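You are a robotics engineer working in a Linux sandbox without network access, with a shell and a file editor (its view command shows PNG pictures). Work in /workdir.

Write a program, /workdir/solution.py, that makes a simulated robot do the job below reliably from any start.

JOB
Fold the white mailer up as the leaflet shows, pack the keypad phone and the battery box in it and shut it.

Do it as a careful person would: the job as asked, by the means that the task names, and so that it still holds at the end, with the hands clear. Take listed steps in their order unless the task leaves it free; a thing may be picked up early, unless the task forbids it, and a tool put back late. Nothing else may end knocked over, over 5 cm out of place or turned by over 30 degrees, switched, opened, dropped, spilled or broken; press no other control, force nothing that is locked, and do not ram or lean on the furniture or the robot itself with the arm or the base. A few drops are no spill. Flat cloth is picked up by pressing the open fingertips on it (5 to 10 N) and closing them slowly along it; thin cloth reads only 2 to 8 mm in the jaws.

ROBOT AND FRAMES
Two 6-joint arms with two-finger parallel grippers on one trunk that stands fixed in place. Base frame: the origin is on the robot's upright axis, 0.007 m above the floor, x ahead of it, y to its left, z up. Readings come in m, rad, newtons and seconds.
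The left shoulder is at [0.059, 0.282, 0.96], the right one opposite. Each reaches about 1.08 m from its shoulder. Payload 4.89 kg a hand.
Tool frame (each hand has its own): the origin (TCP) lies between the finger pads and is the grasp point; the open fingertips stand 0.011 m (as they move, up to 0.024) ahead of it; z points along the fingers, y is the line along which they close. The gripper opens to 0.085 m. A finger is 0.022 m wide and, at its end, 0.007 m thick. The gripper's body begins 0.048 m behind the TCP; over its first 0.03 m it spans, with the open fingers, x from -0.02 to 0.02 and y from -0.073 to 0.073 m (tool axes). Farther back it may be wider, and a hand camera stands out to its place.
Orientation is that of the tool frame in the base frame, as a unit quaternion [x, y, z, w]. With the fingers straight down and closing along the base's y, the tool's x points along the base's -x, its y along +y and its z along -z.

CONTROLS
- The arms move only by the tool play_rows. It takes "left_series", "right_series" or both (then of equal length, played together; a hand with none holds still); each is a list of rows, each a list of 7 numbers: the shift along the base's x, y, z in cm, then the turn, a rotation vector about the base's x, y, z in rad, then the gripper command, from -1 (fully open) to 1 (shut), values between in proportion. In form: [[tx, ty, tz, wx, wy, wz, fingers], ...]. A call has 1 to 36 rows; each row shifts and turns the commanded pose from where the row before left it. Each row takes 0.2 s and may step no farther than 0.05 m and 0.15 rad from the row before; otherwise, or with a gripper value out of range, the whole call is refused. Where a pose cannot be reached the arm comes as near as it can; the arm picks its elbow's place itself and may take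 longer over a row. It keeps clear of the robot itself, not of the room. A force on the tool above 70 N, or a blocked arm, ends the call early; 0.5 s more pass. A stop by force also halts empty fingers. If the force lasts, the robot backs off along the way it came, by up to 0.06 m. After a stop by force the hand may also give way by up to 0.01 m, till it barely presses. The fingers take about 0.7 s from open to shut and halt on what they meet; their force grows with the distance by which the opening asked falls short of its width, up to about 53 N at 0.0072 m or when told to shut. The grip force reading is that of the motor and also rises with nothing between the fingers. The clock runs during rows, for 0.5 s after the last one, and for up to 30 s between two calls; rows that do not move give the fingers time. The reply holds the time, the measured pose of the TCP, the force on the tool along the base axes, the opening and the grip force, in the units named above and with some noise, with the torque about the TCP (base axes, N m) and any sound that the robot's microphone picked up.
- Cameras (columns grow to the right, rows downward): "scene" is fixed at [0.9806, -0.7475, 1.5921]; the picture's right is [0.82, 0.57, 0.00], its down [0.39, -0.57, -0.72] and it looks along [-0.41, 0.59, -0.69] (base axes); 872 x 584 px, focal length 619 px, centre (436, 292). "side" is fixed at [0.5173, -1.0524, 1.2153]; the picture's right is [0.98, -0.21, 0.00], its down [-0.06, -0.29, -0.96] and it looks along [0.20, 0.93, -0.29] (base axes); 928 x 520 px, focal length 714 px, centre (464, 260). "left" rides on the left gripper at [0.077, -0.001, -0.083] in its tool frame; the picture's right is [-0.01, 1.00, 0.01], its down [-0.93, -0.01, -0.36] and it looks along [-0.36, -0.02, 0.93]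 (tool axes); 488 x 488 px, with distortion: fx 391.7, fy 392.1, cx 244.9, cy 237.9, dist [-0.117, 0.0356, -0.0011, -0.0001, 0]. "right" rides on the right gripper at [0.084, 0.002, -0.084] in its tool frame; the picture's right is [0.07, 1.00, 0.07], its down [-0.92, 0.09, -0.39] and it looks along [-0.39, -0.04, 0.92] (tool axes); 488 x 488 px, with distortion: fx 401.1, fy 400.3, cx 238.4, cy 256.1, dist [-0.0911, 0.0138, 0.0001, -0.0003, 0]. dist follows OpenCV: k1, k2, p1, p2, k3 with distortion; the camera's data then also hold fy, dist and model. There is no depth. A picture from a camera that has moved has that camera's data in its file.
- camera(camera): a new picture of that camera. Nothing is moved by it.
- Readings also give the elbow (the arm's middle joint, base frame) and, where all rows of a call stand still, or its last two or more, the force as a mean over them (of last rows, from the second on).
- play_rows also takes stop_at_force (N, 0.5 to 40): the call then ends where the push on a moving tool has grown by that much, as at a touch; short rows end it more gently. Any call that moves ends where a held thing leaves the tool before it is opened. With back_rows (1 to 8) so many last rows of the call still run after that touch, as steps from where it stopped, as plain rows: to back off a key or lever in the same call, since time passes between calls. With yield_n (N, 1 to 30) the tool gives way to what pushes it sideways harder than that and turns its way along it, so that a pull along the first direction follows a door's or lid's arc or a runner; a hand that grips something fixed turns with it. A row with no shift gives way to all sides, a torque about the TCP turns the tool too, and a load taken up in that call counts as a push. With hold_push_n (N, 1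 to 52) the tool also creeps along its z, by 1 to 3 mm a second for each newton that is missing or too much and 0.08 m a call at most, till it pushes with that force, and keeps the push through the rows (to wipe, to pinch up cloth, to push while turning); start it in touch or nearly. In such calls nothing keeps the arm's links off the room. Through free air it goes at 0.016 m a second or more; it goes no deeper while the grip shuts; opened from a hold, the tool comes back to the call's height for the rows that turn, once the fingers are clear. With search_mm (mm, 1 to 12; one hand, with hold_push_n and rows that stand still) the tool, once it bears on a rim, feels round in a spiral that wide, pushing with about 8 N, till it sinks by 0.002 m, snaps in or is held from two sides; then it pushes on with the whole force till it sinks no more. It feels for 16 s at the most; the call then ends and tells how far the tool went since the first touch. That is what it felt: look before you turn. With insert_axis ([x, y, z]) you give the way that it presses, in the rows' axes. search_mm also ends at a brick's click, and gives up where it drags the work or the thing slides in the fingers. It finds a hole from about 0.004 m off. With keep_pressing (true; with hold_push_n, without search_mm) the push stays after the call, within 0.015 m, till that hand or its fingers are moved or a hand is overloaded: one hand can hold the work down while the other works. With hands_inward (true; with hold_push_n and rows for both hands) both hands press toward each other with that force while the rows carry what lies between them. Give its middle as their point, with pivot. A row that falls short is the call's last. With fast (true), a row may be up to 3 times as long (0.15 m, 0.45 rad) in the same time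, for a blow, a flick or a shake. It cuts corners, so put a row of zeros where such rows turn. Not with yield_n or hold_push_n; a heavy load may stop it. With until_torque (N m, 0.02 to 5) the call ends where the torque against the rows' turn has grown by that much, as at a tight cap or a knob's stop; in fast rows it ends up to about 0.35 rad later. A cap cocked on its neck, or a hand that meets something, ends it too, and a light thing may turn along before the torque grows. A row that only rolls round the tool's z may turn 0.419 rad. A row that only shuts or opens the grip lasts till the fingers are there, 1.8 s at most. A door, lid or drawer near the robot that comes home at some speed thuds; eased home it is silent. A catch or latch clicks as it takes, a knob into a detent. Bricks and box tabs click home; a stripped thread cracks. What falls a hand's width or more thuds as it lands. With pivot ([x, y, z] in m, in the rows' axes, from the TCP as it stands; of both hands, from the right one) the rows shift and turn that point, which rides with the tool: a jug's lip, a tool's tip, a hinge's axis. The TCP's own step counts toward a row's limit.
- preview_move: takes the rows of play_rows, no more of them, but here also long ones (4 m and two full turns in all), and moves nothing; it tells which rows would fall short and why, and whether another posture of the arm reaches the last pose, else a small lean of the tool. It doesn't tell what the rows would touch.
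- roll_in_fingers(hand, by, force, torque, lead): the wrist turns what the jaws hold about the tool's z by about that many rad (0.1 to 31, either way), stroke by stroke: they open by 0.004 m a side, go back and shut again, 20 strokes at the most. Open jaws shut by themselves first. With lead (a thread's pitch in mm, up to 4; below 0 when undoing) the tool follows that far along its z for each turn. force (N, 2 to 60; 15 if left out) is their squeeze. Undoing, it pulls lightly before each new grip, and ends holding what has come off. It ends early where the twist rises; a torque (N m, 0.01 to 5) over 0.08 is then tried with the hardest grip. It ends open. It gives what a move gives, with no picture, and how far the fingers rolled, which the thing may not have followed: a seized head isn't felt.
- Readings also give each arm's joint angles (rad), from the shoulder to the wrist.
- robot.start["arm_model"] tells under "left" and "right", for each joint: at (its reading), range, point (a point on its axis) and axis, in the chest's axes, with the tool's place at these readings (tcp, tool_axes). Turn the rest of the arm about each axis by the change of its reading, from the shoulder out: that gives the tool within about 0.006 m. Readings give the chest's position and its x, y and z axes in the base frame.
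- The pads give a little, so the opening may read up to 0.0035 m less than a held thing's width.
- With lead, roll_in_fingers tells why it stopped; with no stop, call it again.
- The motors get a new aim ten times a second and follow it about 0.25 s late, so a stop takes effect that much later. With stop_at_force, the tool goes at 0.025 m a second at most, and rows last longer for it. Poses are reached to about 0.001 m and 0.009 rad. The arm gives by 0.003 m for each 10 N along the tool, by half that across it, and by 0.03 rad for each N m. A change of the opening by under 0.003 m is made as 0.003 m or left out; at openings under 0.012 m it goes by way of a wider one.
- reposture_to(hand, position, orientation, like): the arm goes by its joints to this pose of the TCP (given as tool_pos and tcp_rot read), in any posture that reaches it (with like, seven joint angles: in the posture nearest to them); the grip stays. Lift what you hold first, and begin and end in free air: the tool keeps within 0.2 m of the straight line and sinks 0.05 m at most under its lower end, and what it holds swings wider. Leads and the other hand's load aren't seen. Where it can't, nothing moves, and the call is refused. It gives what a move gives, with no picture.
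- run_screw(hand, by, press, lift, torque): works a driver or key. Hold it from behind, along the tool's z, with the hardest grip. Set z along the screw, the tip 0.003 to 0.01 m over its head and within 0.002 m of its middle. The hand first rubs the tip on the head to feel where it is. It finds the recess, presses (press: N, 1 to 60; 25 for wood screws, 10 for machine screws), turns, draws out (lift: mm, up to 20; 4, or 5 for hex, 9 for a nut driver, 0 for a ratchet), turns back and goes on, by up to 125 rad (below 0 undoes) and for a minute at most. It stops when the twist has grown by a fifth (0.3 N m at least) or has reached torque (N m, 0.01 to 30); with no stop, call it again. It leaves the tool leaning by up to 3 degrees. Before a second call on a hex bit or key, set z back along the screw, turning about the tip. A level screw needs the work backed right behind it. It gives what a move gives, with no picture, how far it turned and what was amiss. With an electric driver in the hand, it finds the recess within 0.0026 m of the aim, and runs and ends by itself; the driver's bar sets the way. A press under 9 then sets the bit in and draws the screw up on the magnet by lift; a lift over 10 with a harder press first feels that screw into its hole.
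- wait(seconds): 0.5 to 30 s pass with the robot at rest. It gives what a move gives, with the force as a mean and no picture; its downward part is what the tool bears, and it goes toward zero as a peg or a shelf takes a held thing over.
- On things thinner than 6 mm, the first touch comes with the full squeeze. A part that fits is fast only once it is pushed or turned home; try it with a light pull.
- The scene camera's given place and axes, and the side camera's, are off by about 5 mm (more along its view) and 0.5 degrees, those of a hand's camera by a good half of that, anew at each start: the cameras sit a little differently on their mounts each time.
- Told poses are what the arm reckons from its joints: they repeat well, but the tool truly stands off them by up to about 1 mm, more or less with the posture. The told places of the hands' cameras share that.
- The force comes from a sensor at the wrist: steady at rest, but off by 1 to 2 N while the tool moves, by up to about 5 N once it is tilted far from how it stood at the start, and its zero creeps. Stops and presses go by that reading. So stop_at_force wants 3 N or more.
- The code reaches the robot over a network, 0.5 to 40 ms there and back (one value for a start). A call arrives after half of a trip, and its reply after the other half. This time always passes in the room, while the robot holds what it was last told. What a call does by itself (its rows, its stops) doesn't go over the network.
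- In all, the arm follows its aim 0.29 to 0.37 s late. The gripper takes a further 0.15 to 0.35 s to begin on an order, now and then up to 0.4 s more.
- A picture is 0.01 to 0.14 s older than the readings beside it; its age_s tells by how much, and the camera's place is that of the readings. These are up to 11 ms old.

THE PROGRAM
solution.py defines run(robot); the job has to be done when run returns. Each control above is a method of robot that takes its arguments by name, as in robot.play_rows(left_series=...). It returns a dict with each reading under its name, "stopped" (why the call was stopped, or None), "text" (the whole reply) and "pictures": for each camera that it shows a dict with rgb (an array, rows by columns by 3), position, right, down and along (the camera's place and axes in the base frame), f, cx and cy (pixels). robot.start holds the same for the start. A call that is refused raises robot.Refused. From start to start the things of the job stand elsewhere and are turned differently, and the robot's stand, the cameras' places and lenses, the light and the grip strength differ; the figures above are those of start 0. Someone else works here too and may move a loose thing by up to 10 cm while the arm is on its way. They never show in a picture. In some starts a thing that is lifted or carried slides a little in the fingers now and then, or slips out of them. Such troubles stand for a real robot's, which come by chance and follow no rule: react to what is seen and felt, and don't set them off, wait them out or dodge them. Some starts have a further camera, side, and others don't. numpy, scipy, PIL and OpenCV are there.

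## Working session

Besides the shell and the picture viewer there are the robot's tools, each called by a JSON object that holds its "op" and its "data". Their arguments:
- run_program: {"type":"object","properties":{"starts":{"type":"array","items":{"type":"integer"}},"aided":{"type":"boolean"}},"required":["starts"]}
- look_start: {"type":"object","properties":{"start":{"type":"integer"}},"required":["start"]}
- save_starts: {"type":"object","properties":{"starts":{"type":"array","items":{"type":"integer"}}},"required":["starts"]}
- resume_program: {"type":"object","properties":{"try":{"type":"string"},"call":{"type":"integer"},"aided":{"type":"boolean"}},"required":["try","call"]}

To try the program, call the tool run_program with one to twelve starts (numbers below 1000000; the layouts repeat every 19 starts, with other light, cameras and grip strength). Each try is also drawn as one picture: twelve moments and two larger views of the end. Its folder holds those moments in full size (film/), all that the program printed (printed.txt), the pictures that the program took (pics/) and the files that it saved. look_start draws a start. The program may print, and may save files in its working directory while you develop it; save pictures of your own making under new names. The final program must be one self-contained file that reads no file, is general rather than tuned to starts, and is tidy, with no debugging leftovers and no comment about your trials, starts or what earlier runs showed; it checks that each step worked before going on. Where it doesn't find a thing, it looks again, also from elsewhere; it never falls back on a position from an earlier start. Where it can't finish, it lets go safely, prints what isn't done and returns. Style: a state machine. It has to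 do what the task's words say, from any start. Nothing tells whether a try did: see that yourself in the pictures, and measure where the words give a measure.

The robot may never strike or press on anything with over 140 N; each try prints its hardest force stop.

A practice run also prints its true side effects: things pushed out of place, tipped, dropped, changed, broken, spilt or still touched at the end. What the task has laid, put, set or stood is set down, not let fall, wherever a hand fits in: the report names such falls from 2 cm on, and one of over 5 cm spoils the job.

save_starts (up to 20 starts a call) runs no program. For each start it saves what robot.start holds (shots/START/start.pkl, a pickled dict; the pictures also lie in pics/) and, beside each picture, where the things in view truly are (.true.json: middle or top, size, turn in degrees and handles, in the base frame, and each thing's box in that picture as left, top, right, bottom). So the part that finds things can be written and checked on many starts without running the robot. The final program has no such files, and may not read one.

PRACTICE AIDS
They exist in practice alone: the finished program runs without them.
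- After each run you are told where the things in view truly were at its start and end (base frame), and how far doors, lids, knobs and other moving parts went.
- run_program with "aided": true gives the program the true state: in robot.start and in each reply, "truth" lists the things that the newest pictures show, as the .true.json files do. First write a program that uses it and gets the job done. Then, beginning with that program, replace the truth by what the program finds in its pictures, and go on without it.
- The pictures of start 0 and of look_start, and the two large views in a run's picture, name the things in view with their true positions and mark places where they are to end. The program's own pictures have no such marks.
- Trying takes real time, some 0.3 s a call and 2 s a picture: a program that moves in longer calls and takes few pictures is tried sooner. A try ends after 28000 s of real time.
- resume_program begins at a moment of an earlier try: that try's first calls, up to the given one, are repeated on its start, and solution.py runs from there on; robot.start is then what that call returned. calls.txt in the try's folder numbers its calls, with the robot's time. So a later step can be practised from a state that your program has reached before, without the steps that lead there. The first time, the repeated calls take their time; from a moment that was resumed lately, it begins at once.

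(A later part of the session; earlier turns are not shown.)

View /workdir/v/m0.png

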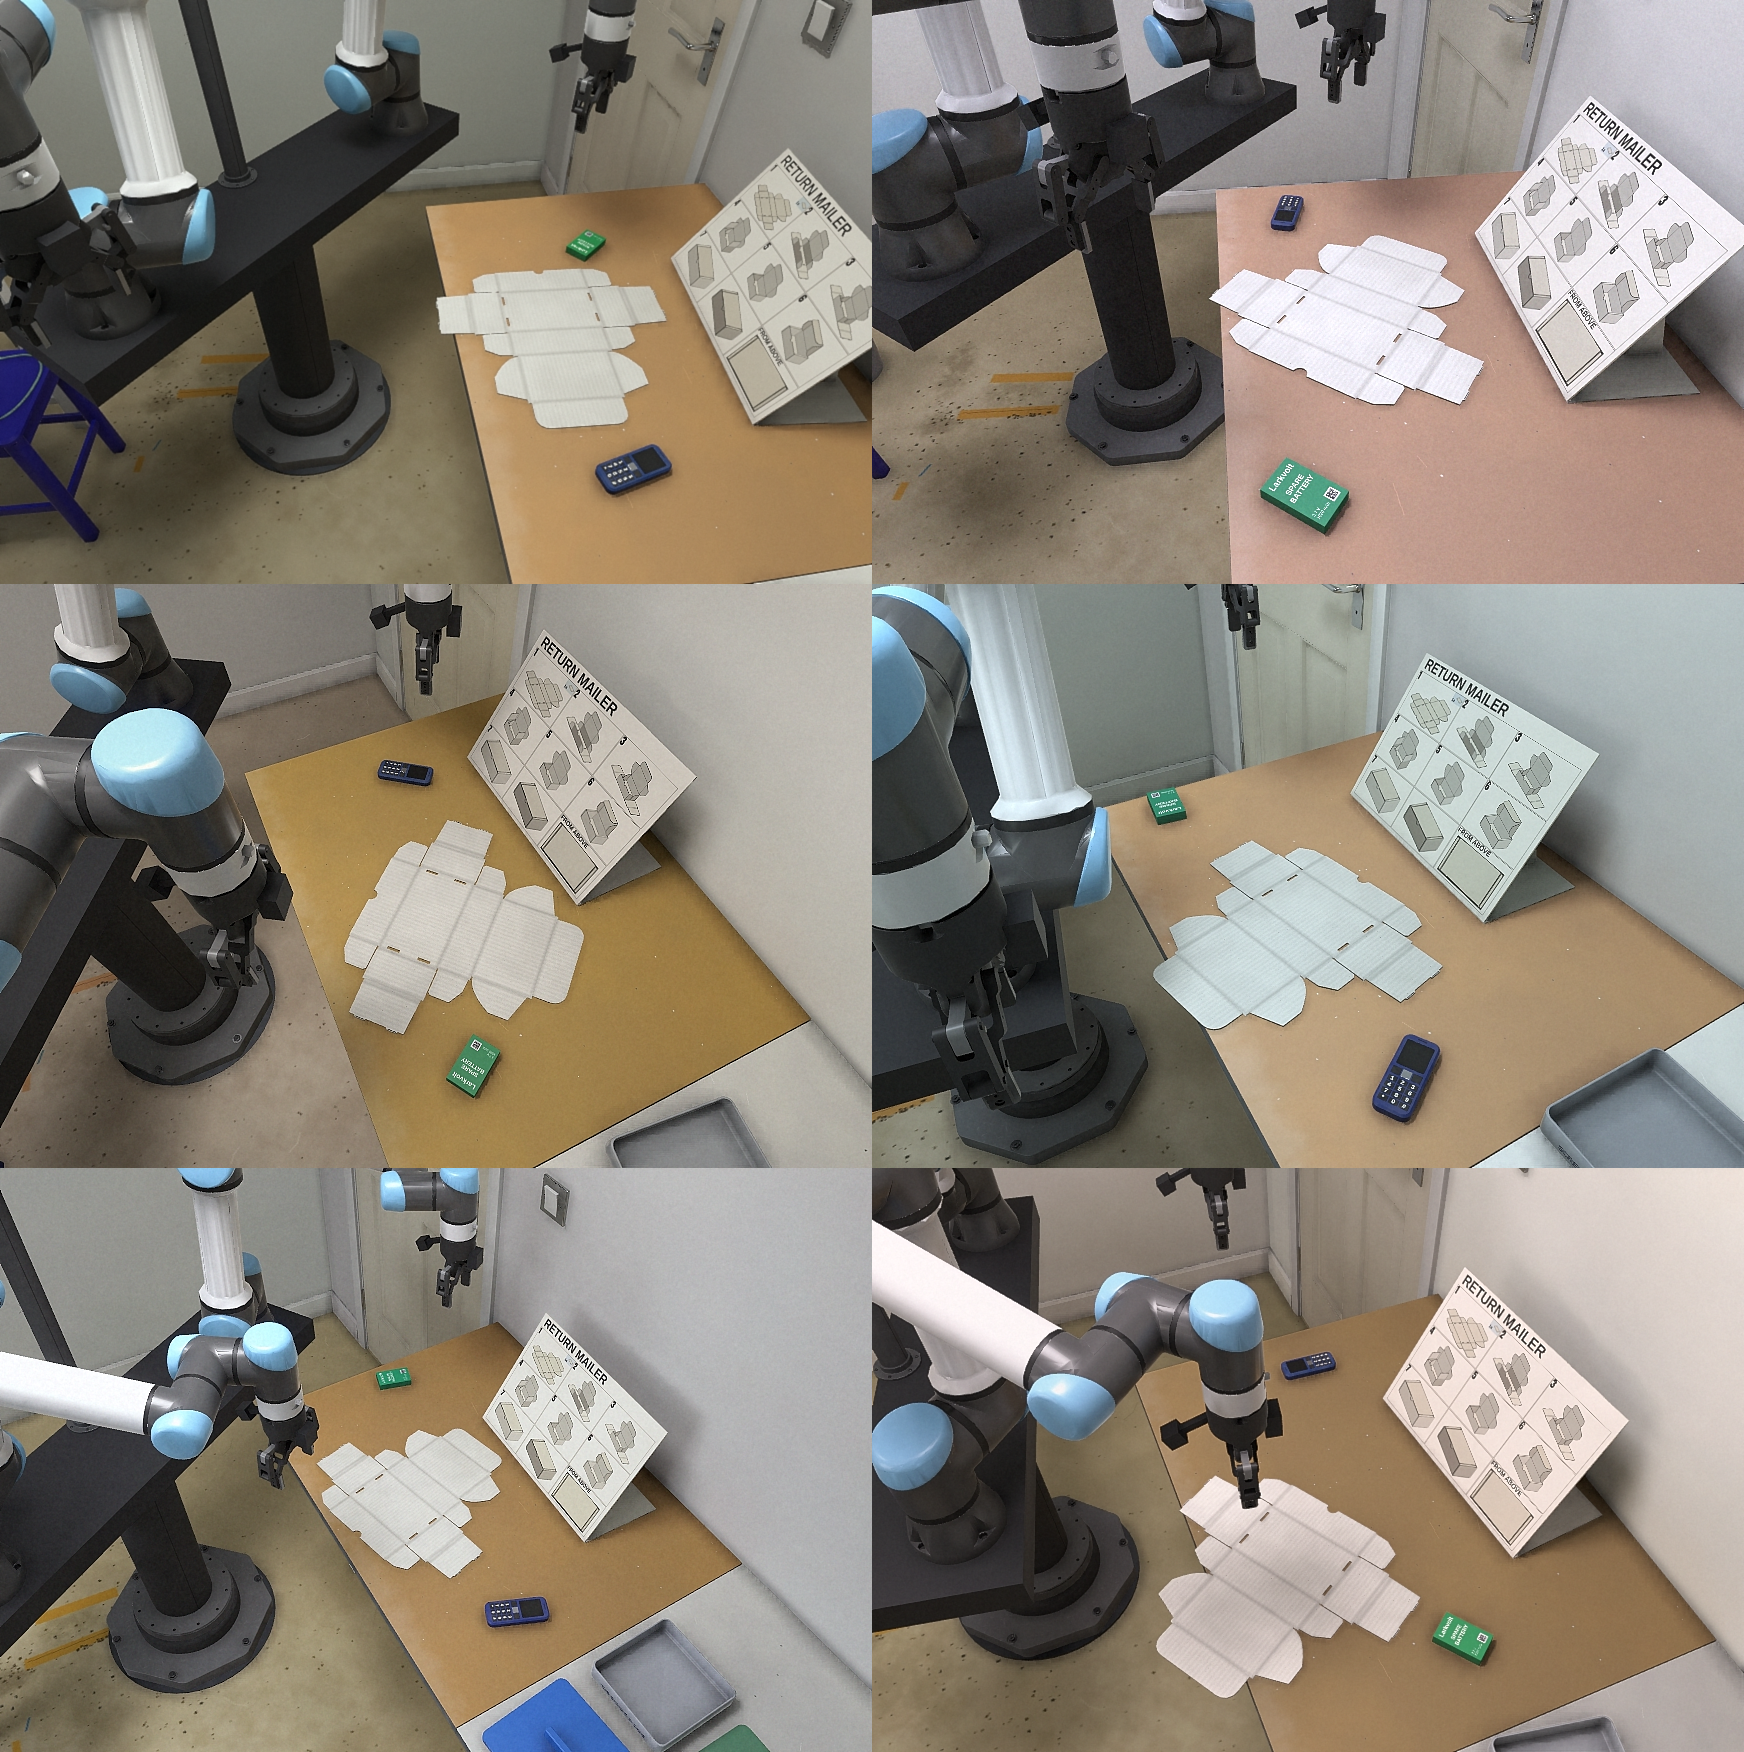

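View /workdir/v/m1.png

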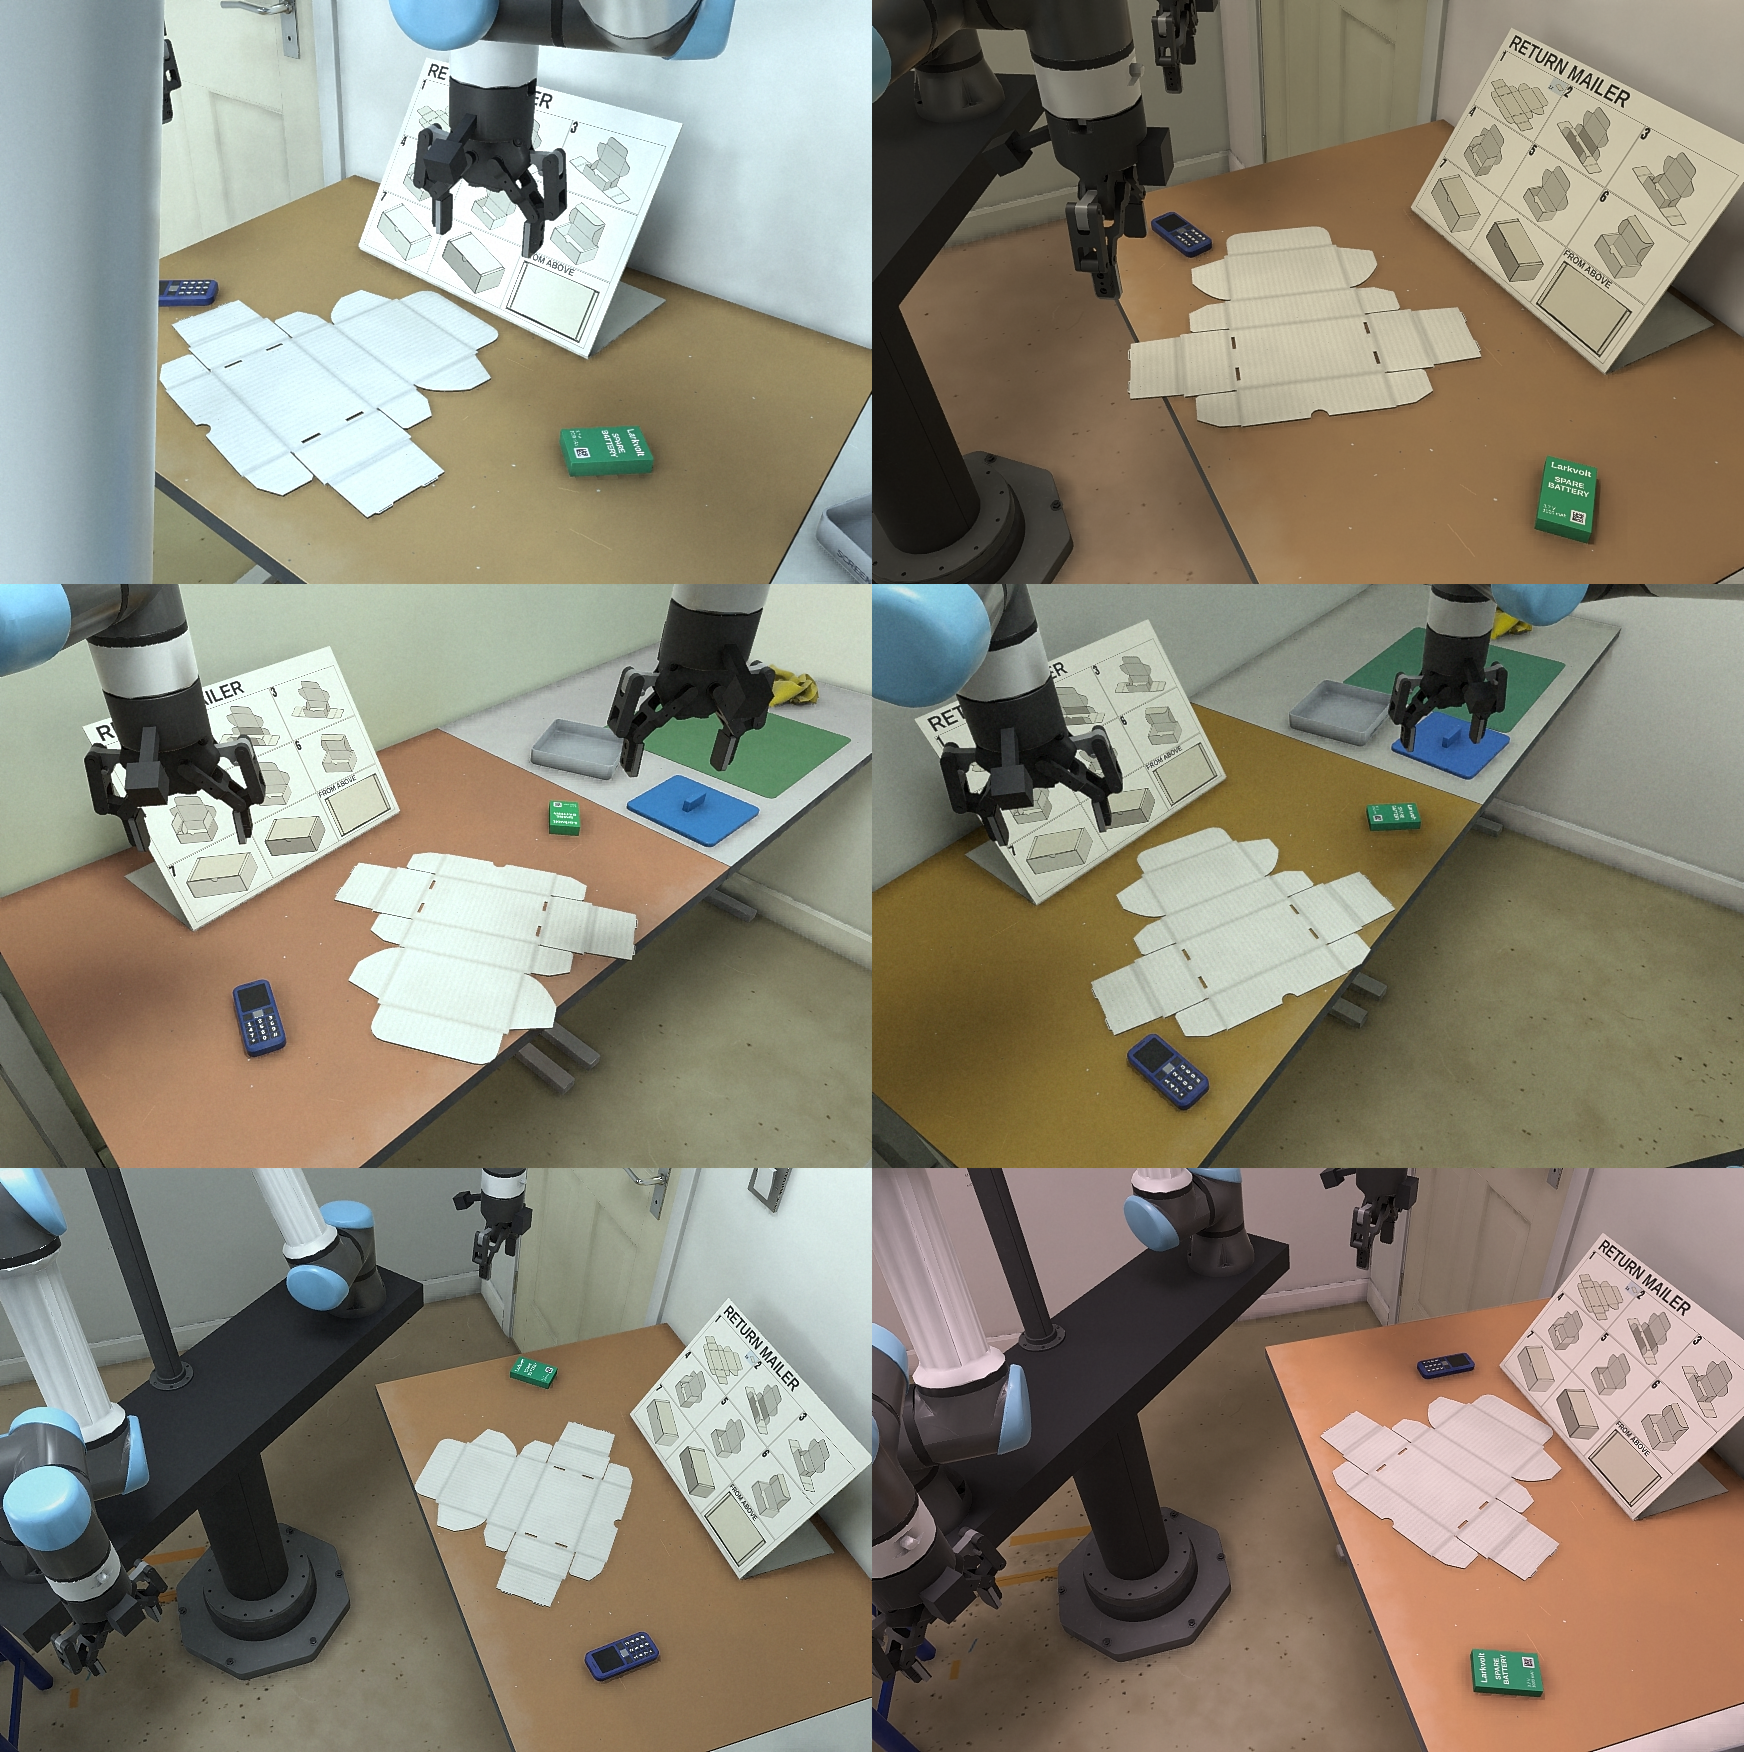

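View /workdir/v/m2.png

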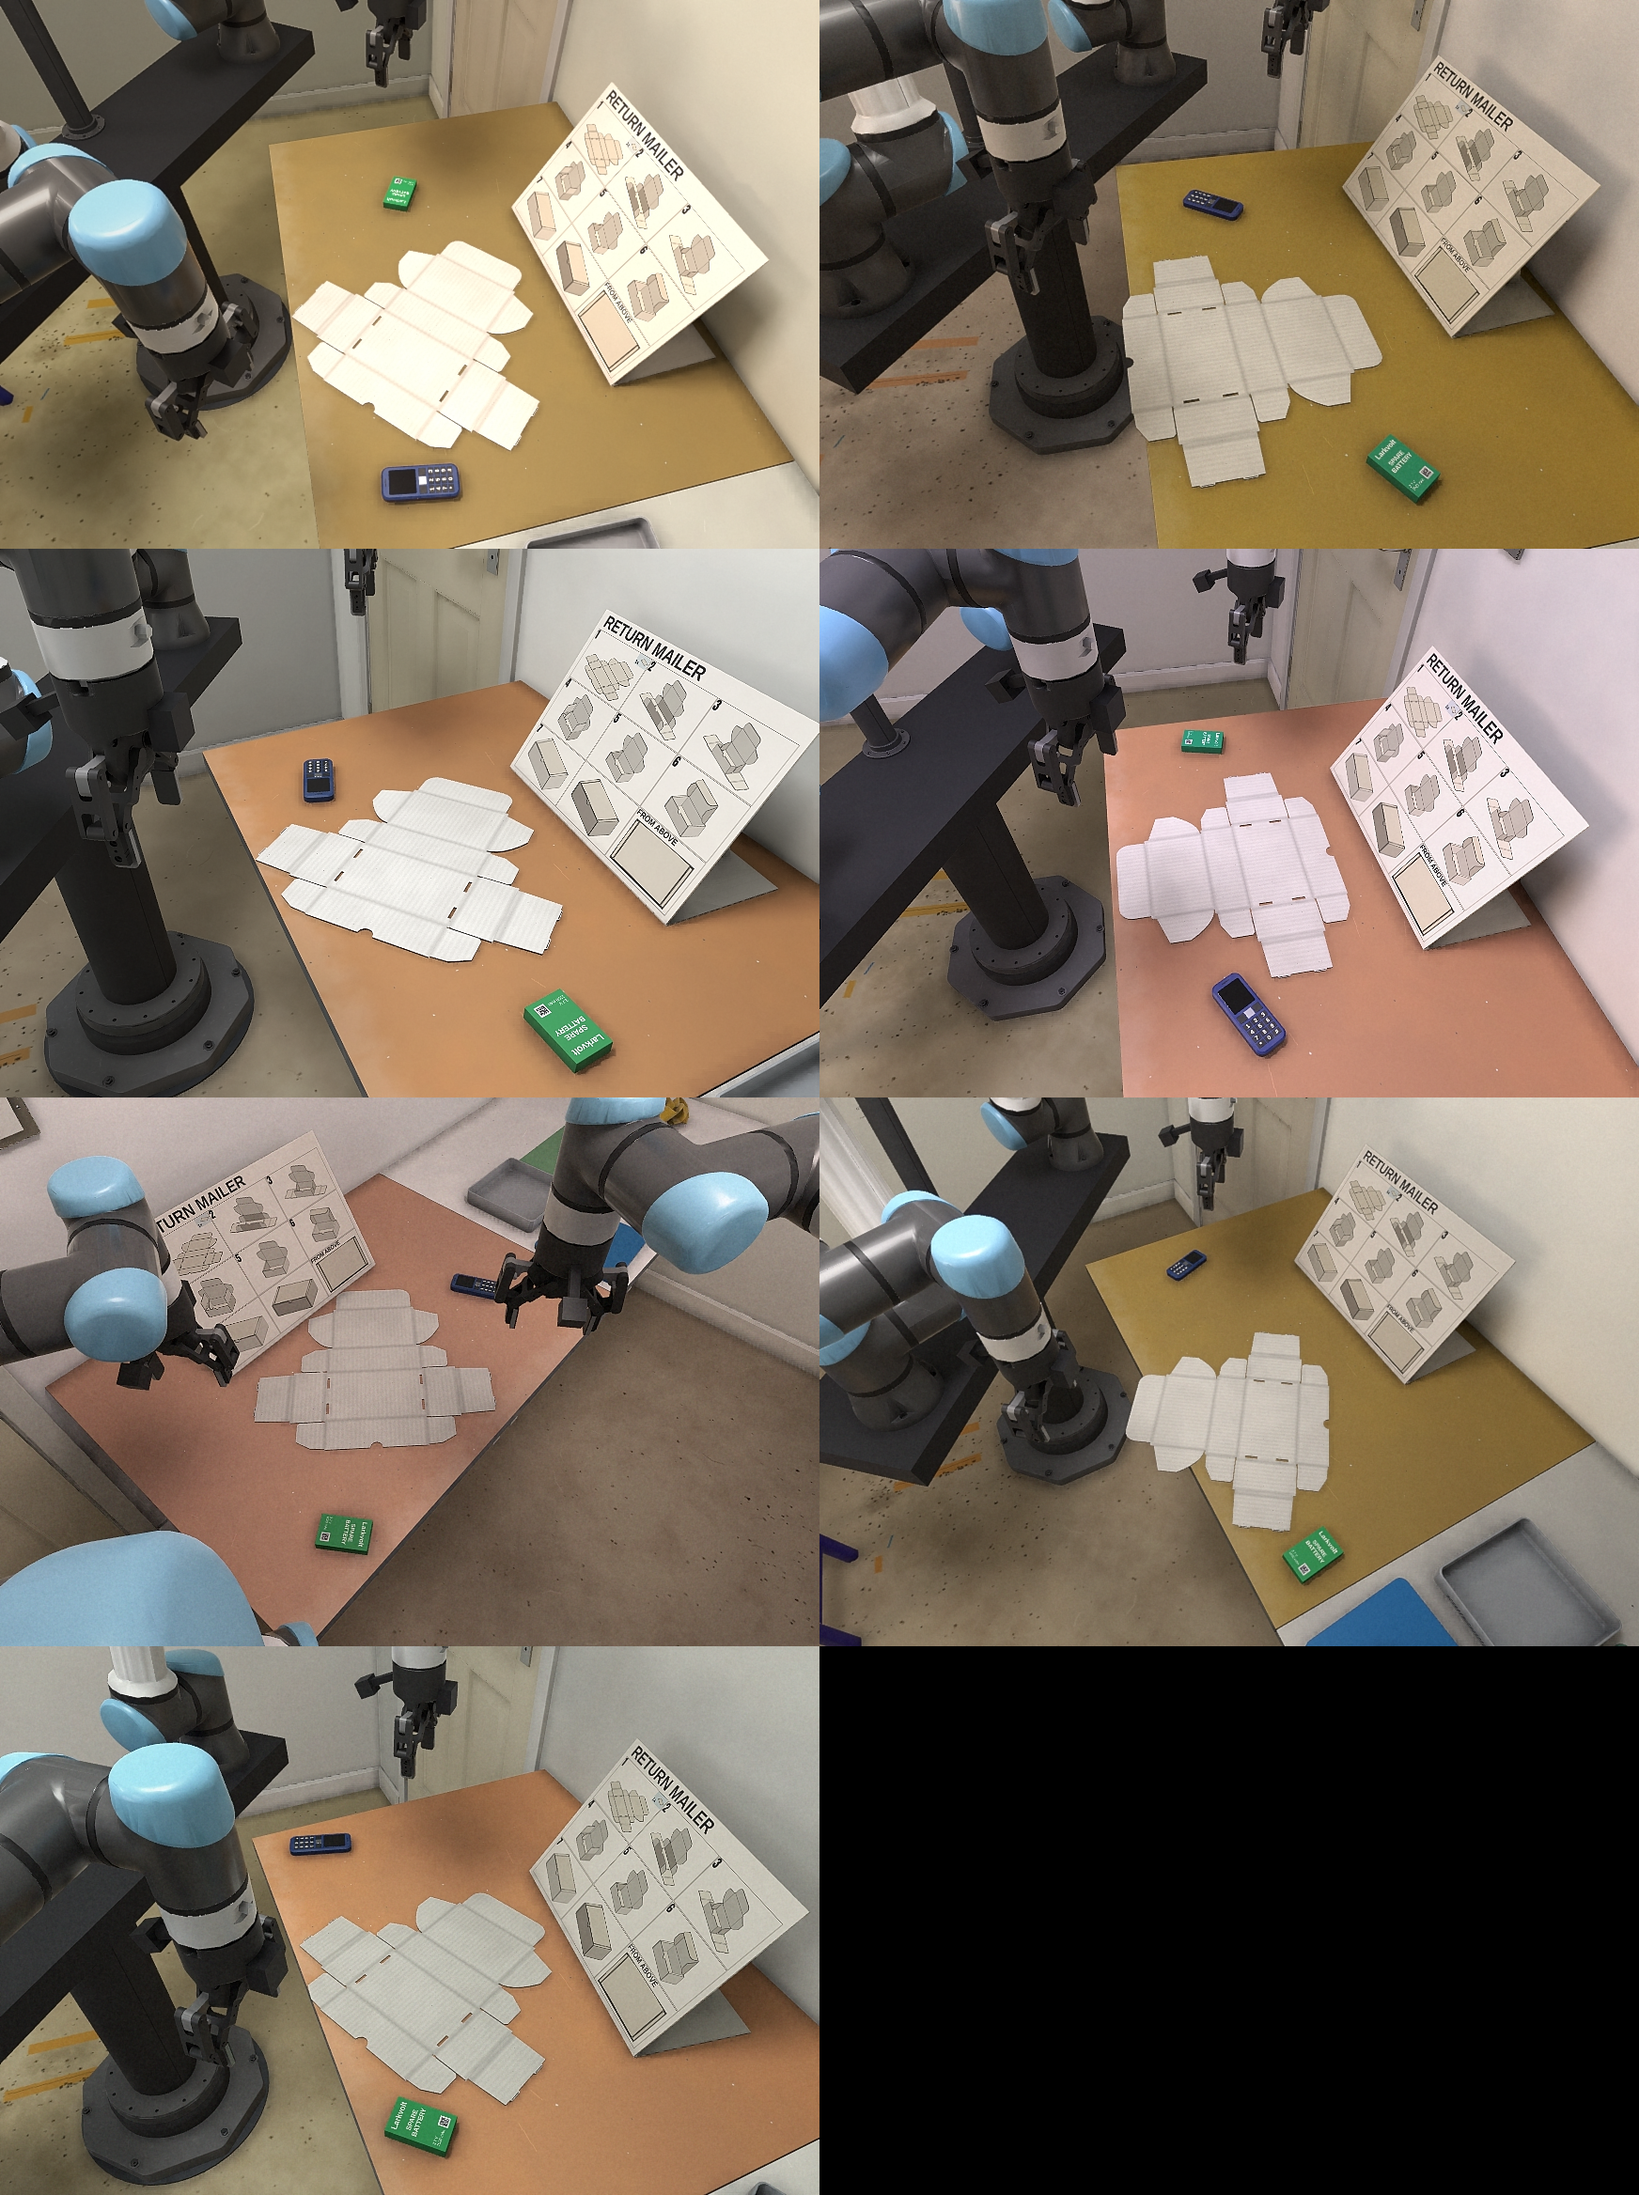

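```bash
cd /workdir; python3 -c "
import json,glob,pickle
for i in range(19):
    T={}
    for f in glob.glob(f'shots/{i}/pics/*.true.json'):
        for t in json.load(open(f))['things']: T[t['name']]=t
    s=pickle.load(open(f'shots/{i}/start.pkl','rb'))
    print(i,list(s['pictures']),s['left_tool_pos'],s['right_tool_pos'],s['pictures']['scene']['position'])
    for n in ['white mailer','white mailer inside','keypad phone','battery box']:
        t=T.get(n)
        print('   ',n,t and {k:v for k,v in t.items() if k not in('name','box')})
    print('   ',[n for n in T if 'mailer' not in n], len(T))
"
```

```text
0 ['scene', 'right', 'left', 'side'] [0.6191, 0.2829, 1.0416] [0.4141, -0.5767, 1.1299] [ 0.9806 -0.7475  1.5921]
    white mailer {'centre': [0.677, 0.086, 0.734], 'size': [0.186, 0.108, 0.003], 'yaw': -141.0, 'tilt': 0, 'foot_top_z': [0.733, 0.736]}
    white mailer inside {'top': [0.68, 0.083, 0.736], 'size': [0.142, 0.081], 'yaw': -141.0}
    keypad phone {'centre': [0.943, -0.157, 0.741], 'size': [0.048, 0.115, 0.017], 'yaw': -34.0, 'tilt': 0, 'foot_top_z': [0.733, 0.75]}
    battery box {'centre': [0.655, 0.3, 0.742], 'size': [0.05, 0.081, 0.019], 'yaw': 172.0, 'tilt': 0, 'foot_top_z': [0.733, 0.751]}
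    ['keypad phone', 'battery box', 'light switch rocker'] 16
1 ['scene', 'right', 'left', 'side'] [0.5541, 0.0852, 1.0168] [0.5667, -0.4623, 1.0504] [ 1.0248 -0.8448  1.407 ]
    white mailer {'centre': [0.698, -0.191, 0.751], 'size': [0.186, 0.108, 0.003], 'yaw': -1.0, 'tilt': 0, 'foot_top_z': [0.75, 0.753]}
    white mailer inside {'top': [0.698, -0.187, 0.753], 'size': [0.142, 0.081], 'yaw': -1.0}
    keypad phone {'centre': [0.451, 0.052, 0.758], 'size': [0.047, 0.112, 0.017], 'yaw': -159.0, 'tilt': 0, 'foot_top_z': [0.75, 0.767]}
    battery box {'centre': [0.806, -0.473, 0.758], 'size': [0.055, 0.089, 0.017], 'yaw': 88.0, 'tilt': 0, 'foot_top_z': [0.75, 0.766]}
    ['keypad phone', 'battery box'] 16
2 ['scene', 'right', 'left', 'side'] [0.6894, 0.3228, 0.9871] [0.5804, -0.2651, 1.0557] [ 0.8217 -0.5177  1.616 ]
    white mailer {'centre': [0.732, -0.029, 0.739], 'size': [0.186, 0.108, 0.003], 'yaw': -105.0, 'tilt': 0, 'foot_top_z': [0.738, 0.741]}
    white mailer inside {'top': [0.736, -0.03, 0.741], 'size': [0.142, 0.081], 'yaw': -105.0}
    keypad phone {'centre': [0.637, 0.305, 0.746], 'size': [0.049, 0.115, 0.015], 'yaw': -95.0, 'tilt': 0, 'foot_top_z': [0.738, 0.753]}
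    battery box {'centre': [0.839, -0.286, 0.746], 'size': [0.049, 0.079, 0.017], 'yaw': 155.0, 'tilt': 0, 'foot_top_z': [0.738, 0.755]}
    ['keypad phone', 'battery box', 'leaflet'] 16
3 ['scene', 'right', 'left', 'side'] [0.5594, -0.0396, 1.0661] [0.1548, -0.7961, 1.072] [ 0.2605 -1.1532  1.4809]
    white mailer {'centre': [0.553, -0.416, 0.745], 'size': [0.186, 0.108, 0.003], 'yaw': 114.0, 'tilt': 0, 'foot_top_z': [0.744, 0.747]}
    white mailer inside {'top': [0.55, -0.418, 0.747], 'size': [0.142, 0.081], 'yaw': 114.0}
    keypad phone {'centre': [0.547, -0.746, 0.752], 'size': [0.05, 0.119, 0.016], 'yaw': -49.0, 'tilt': 0, 'foot_top_z': [0.744, 0.76]}
    battery box {'centre': [0.386, -0.04, 0.753], 'size': [0.056, 0.091, 0.019], 'yaw': -178.0, 'tilt': 0, 'foot_top_z': [0.744, 0.763]}
    ['keypad phone', 'battery box', 'light switch rocker'] 9
4 ['scene', 'right', 'left', 'side'] [0.5781, 0.5494, 1.0346] [0.5584, -0.0518, 1.039] [ 1.2292 -0.774   2.1207]
    white mailer {'centre': [0.637, 0.159, 0.737], 'size': [0.186, 0.108, 0.003], 'yaw': -18.0, 'tilt': 0, 'foot_top_z': [0.736, 0.739]}
    white mailer inside {'top': [0.639, 0.163, 0.739], 'size': [0.142, 0.081], 'yaw': -18.0}
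    keypad phone {'centre': [0.981, 0.038, 0.744], 'size': [0.052, 0.123, 0.016], 'yaw': -55.0, 'tilt': 0, 'foot_top_z': [0.736, 0.752]}
    battery box {'centre': [0.431, 0.506, 0.744], 'size': [0.05, 0.08, 0.017], 'yaw': 133.0, 'tilt': 0, 'foot_top_z': [0.736, 0.752]}
    ['keypad phone', 'battery box', 'light switch rocker', 'leaflet'] 16
5 ['scene', 'right', 'left', 'side'] [0.5602, -0.029, 1.0323] [0.5191, -0.5978, 1.0292] [ 0.4774 -1.2721  1.8591]
    white mailer {'centre': [0.593, -0.541, 0.732], 'size': [0.186, 0.108, 0.003], 'yaw': 132.0, 'tilt': 0, 'foot_top_z': [0.73, 0.733]}
    white mailer inside {'top': [0.59, -0.544, 0.733], 'size': [0.142, 0.081], 'yaw': 132.0}
    keypad phone {'centre': [0.706, -0.107, 0.739], 'size': [0.046, 0.109, 0.016], 'yaw': 97.0, 'tilt': 0, 'foot_top_z': [0.73, 0.747]}
    battery box {'centre': [0.815, -0.754, 0.74], 'size': [0.049, 0.079, 0.019], 'yaw': 47.0, 'tilt': 0, 'foot_top_z': [0.73, 0.749]}
    ['keypad phone', 'battery box'] 16
6 ['scene', 'right', 'left', 'side'] [0.6734, 0.3595, 0.9812] [0.6103, -0.1792, 0.9682] [-0.0178 -0.4846  1.3209]
    white mailer {'centre': [0.551, 0.033, 0.735], 'size': [0.186, 0.108, 0.003], 'yaw': -110.0, 'tilt': 0, 'foot_top_z': [0.733, 0.736]}
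    white mailer inside {'top': [0.555, 0.032, 0.736], 'size': [0.142, 0.081], 'yaw': -110.0}
    keypad phone {'centre': [0.63, 0.306, 0.741], 'size': [0.051, 0.121, 0.016], 'yaw': 33.0, 'tilt': 0, 'foot_top_z': [0.733, 0.749]}
    battery box {'centre': [0.631, -0.318, 0.743], 'size': [0.052, 0.085, 0.019], 'yaw': -145.0, 'tilt': 0, 'foot_top_z': [0.733, 0.752]}
    ['keypad phone', 'battery box'] 16
7 ['scene', 'right', 'left', 'side'] [0.5462, 0.1257, 1.0062] [0.5843, -0.3075, 1.0207] [ 0.8009 -0.862   1.4395]
    white mailer {'centre': [0.731, -0.131, 0.75], 'size': [0.186, 0.108, 0.003], 'yaw': 14.0, 'tilt': 0, 'foot_top_z': [0.749, 0.752]}
    white mailer inside {'top': [0.73, -0.127, 0.752], 'size': [0.142, 0.081], 'yaw': 14.0}
    keypad phone {'centre': [0.525, 0.102, 0.757], 'size': [0.046, 0.109, 0.016], 'yaw': 46.0, 'tilt': 0, 'foot_top_z': [0.749, 0.765]}
    battery box {'centre': [1.02, -0.339, 0.758], 'size': [0.052, 0.084, 0.019], 'yaw': -15.0, 'tilt': 0, 'foot_top_z': [0.749, 0.768]}
    ['keypad phone', 'battery box'] 16
8 ['scene', 'right', 'left', 'side'] [0.5535, 0.089, 1.019] [0.551, -0.3858, 1.0649] [ 0.0053 -0.0691  1.3688]
    white mailer {'centre': [0.725, -0.241, 0.745], 'size': [0.186, 0.108, 0.003], 'yaw': 65.0, 'tilt': 0, 'foot_top_z': [0.744, 0.747]}
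    white mailer inside {'top': [0.721, -0.239, 0.747], 'size': [0.142, 0.081], 'yaw': 65.0}
    keypad phone {'centre': [0.555, 0.069, 0.752], 'size': [0.046, 0.109, 0.016], 'yaw': -75.0, 'tilt': 0, 'foot_top_z': [0.744, 0.76]}
    battery box {'centre': [0.935, -0.427, 0.753], 'size': [0.05, 0.081, 0.019], 'yaw': 74.0, 'tilt': 0, 'foot_top_z': [0.744, 0.763]}
    ['keypad phone', 'battery box'] 16
9 ['scene', 'right', 'left', 'side'] [0.5025, 0.2486, 1.062] [0.6686, -0.2208, 0.9964] [-0.0445  0.1185  1.4561]
    white mailer {'centre': [0.593, 0.061, 0.743], 'size': [0.186, 0.108, 0.003], 'yaw': -72.0, 'tilt': 0, 'foot_top_z': [0.741, 0.744]}
    white mailer inside {'top': [0.597, 0.062, 0.744], 'size': [0.142, 0.081], 'yaw': -72.0}
    keypad phone {'centre': [0.413, 0.19, 0.749], 'size': [0.045, 0.108, 0.016], 'yaw': -54.0, 'tilt': 0, 'foot_top_z': [0.741, 0.757]}
    battery box {'centre': [0.822, -0.224, 0.749], 'size': [0.053, 0.086, 0.017], 'yaw': 171.0, 'tilt': 0, 'foot_top_z': [0.741, 0.758]}
    ['keypad phone', 'battery box'] 16
10 ['scene', 'right', 'left', 'side'] [0.4378, 0.4085, 1.05] [0.4462, -0.5123, 1.0104] [ 1.0579 -0.7083  1.9314]
    white mailer {'centre': [0.727, 0.19, 0.749], 'size': [0.186, 0.108, 0.003], 'yaw': 101.0, 'tilt': 0, 'foot_top_z': [0.747, 0.75]}
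    white mailer inside {'top': [0.723, 0.189, 0.75], 'size': [0.142, 0.081], 'yaw': 101.0}
    keypad phone {'centre': [0.957, -0.03, 0.755], 'size': [0.049, 0.116, 0.016], 'yaw': 146.0, 'tilt': 0, 'foot_top_z': [0.747, 0.764]}
    battery box {'centre': [0.507, 0.475, 0.756], 'size': [0.055, 0.089, 0.018], 'yaw': 99.0, 'tilt': 0, 'foot_top_z': [0.747, 0.765]}
    ['keypad phone', 'battery box'] 12
11 ['scene', 'right', 'left', 'side'] [0.522, 0.2038, 1.0531] [0.4202, -0.5873, 0.9896] [ 0.9027 -0.7301  1.6118]
    white mailer {'centre': [0.721, 0.044, 0.745], 'size': [0.186, 0.108, 0.003], 'yaw': -17.0, 'tilt': 0, 'foot_top_z': [0.744, 0.747]}
    white mailer inside {'top': [0.722, 0.048, 0.747], 'size': [0.142, 0.081], 'yaw': -17.0}
    keypad phone {'centre': [0.631, 0.356, 0.752], 'size': [0.047, 0.112, 0.015], 'yaw': -45.0, 'tilt': 0, 'foot_top_z': [0.744, 0.759]}
    battery box {'centre': [0.931, -0.228, 0.753], 'size': [0.054, 0.087, 0.018], 'yaw': 113.0, 'tilt': 0, 'foot_top_z': [0.744, 0.762]}
    ['keypad phone', 'battery box'] 14
12 ['scene', 'right', 'left', 'side'] [0.593, 0.1549, 1.0258] [0.6628, -0.4621, 0.9729] [ 0.9827 -0.6534  1.5699]
    white mailer {'centre': [0.78, -0.203, 0.737], 'size': [0.186, 0.108, 0.003], 'yaw': -10.0, 'tilt': 0, 'foot_top_z': [0.736, 0.739]}
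    white mailer inside {'top': [0.781, -0.199, 0.739], 'size': [0.142, 0.081], 'yaw': -10.0}
    keypad phone {'centre': [0.882, -0.388, 0.744], 'size': [0.047, 0.111, 0.017], 'yaw': 118.0, 'tilt': 0, 'foot_top_z': [0.736, 0.753]}
    battery box {'centre': [0.605, 0.142, 0.744], 'size': [0.05, 0.081, 0.017], 'yaw': -171.0, 'tilt': 0, 'foot_top_z': [0.736, 0.753]}
    ['keypad phone', 'battery box', 'case lid'] 16
13 ['scene', 'right', 'left', 'side'] [0.5567, 0.0634, 1.0781] [0.4781, -0.42, 1.0216] [ 0.8744 -0.8024  1.4845]
    white mailer {'centre': [0.578, -0.27, 0.749], 'size': [0.186, 0.108, 0.003], 'yaw': -53.0, 'tilt': 0, 'foot_top_z': [0.748, 0.751]}
    white mailer inside {'top': [0.581, -0.268, 0.751], 'size': [0.142, 0.081], 'yaw': -53.0}
    keypad phone {'centre': [0.429, 0.064, 0.755], 'size': [0.049, 0.117, 0.015], 'yaw': -90.0, 'tilt': 0, 'foot_top_z': [0.748, 0.763]}
    battery box {'centre': [0.905, -0.33, 0.757], 'size': [0.049, 0.079, 0.018], 'yaw': 69.0, 'tilt': 0, 'foot_top_z': [0.748, 0.766]}
    ['keypad phone', 'battery box', 'leaflet'] 16
14 ['scene', 'right', 'left', 'side'] [0.5587, 0.0464, 1.0274] [0.4634, -0.5324, 1.0154] [ 0.7496 -0.9916  1.3707]
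    white mailer {'centre': [0.656, -0.272, 0.734], 'size': [0.186, 0.108, 0.003], 'yaw': -19.0, 'tilt': 0, 'foot_top_z': [0.733, 0.736]}
    white mailer inside {'top': [0.658, -0.268, 0.736], 'size': [0.142, 0.081], 'yaw': -19.0}
    keypad phone {'centre': [0.483, -0.034, 0.74], 'size': [0.05, 0.119, 0.015], 'yaw': -167.0, 'tilt': 0, 'foot_top_z': [0.733, 0.748]}
    battery box {'centre': [0.866, -0.502, 0.742], 'size': [0.052, 0.085, 0.018], 'yaw': -142.0, 'tilt': 0, 'foot_top_z': [0.733, 0.751]}
    ['keypad phone', 'battery box'] 16
15 ['scene', 'right', 'left', 'side'] [0.5861, 0.2694, 1.0076] [0.533, -0.1736, 1.0863] [ 0.849  -0.564   1.5393]
    white mailer {'centre': [0.719, 0.017, 0.75], 'size': [0.186, 0.108, 0.003], 'yaw': 120.0, 'tilt': 0, 'foot_top_z': [0.748, 0.751]}
    white mailer inside {'top': [0.715, 0.015, 0.751], 'size': [0.142, 0.081], 'yaw': 120.0}
    keypad phone {'centre': [0.768, -0.261, 0.757], 'size': [0.051, 0.122, 0.017], 'yaw': 57.0, 'tilt': 0, 'foot_top_z': [0.748, 0.766]}
    battery box {'centre': [0.491, 0.265, 0.757], 'size': [0.052, 0.085, 0.018], 'yaw': -75.0, 'tilt': 0, 'foot_top_z': [0.748, 0.766]}
    ['keypad phone', 'battery box'] 16
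16 ['scene', 'right', 'left', 'side'] [0.4748, 0.4851, 1.0053] [0.56, 0.026, 1.0782] [0.0693 0.1466 1.5877]
    white mailer {'centre': [0.648, 0.277, 0.751], 'size': [0.186, 0.108, 0.003], 'yaw': -80.0, 'tilt': 0, 'foot_top_z': [0.75, 0.753]}
    white mailer inside {'top': [0.652, 0.278, 0.753], 'size': [0.142, 0.081], 'yaw': -80.0}
    keypad phone {'centre': [0.948, 0.108, 0.758], 'size': [0.045, 0.106, 0.017], 'yaw': -10.0, 'tilt': 0, 'foot_top_z': [0.75, 0.767]}
    battery box {'centre': [0.376, 0.281, 0.759], 'size': [0.05, 0.08, 0.019], 'yaw': 179.0, 'tilt': 0, 'foot_top_z': [0.75, 0.769]}
    ['keypad phone', 'battery box'] 16
17 ['scene', 'right', 'left', 'side'] [0.5598, 0.0298, 1.0156] [0.4512, -0.4832, 0.9897] [ 0.7845 -0.8176  1.6102]
    white mailer {'centre': [0.739, -0.286, 0.746], 'size': [0.186, 0.108, 0.003], 'yaw': 96.0, 'tilt': 0, 'foot_top_z': [0.744, 0.747]}
    white mailer inside {'top': [0.735, -0.286, 0.747], 'size': [0.142, 0.081], 'yaw': 96.0}
    keypad phone {'centre': [0.468, 0.098, 0.752], 'size': [0.045, 0.106, 0.016], 'yaw': -28.0, 'tilt': 0, 'foot_top_z': [0.744, 0.76]}
    battery box {'centre': [0.852, -0.528, 0.753], 'size': [0.052, 0.084, 0.017], 'yaw': -44.0, 'tilt': 0, 'foot_top_z': [0.744, 0.761]}
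    ['keypad phone', 'battery box'] 16
18 ['scene', 'right', 'left', 'side'] [0.5961, 0.2474, 1.0061] [0.5893, -0.2639, 0.9771] [ 0.8717 -0.5535  1.4987]
    white mailer {'centre': [0.678, -0.005, 0.734], 'size': [0.186, 0.108, 0.003], 'yaw': -23.0, 'tilt': 0, 'foot_top_z': [0.733, 0.736]}
    white mailer inside {'top': [0.68, -0.001, 0.736], 'size': [0.142, 0.081], 'yaw': -23.0}
    keypad phone {'centre': [0.375, 0.291, 0.74], 'size': [0.051, 0.122, 0.015], 'yaw': -64.0, 'tilt': 0, 'foot_top_z': [0.733, 0.748]}
    battery box {'centre': [0.762, -0.203, 0.742], 'size': [0.052, 0.083, 0.019], 'yaw': 90.0, 'tilt': 0, 'foot_top_z': [0.733, 0.752]}
    ['keypad phone', 'battery box'] 16
```

```bash
cd /workdir; cat > solution.py <<'EOF'
import numpy as np, pickle, json, os, sys
from scipy.spatial.transform import Rotation as Rot
def run(robot):
    print(os.getcwd(), sys.version)
    print([a for a in dir(robot) if not a.startswith('_')])
    st=robot.start
    cur={h:(np.array(st[h+'_tool_pos']),Rot.from_quat(st[h+'_tcp_rot'])) for h in('left','right')}
    def go(h,p,R,g=-1):
        p0,R0=cur[h]; d=np.array(p)-p0; w=(R*R0.inv()).as_rotvec()
        n=int(max(np.linalg.norm(d)/0.04,np.linalg.norm(w)/0.13))+1
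        rows=[[*map(float,d/n*100),*map(float,w/n),g] for _ in range(n)]
        r=robot.play_rows(**{h+'_series':rows}); cur[h]=(np.array(p),R)
        print(r['text']); print(list(r.keys()), list(r.get('pictures',{})))
        return r
    down=Rot.from_quat([0,1,0,0])
    yaw=Rot.from_euler('z',43,degrees=True)
    k=0
    def snap():
        nonlocal k
        r=robot.camera(camera='left'); pickle.dump(r,open(f'snap{k}.pkl','wb')); k+=1
        print(json.dumps(r.get('truth')))
    go('left',[0.77,0.15,1.04],yaw*Rot.from_euler('y',-35,degrees=True)*down); snap()
    go('left',[0.84,0.21,1.02],yaw*Rot.from_euler('y',-35,degrees=True)*down); snap()
    go('left',[0.80,0.05,1.15],Rot.from_euler('y',15,degrees=True)*down); snap()
    for p in [(0.62,0.06),(0.72,0.18),(0.82,0.14),(0.85,-0.03),(0.76,-0.08),(0.72,0.06)]:
        go('left',[p[0],p[1],0.9],Rot.from_euler('y',20,degrees=True)*down); snap()
EOF
```

```text
(no output)
```

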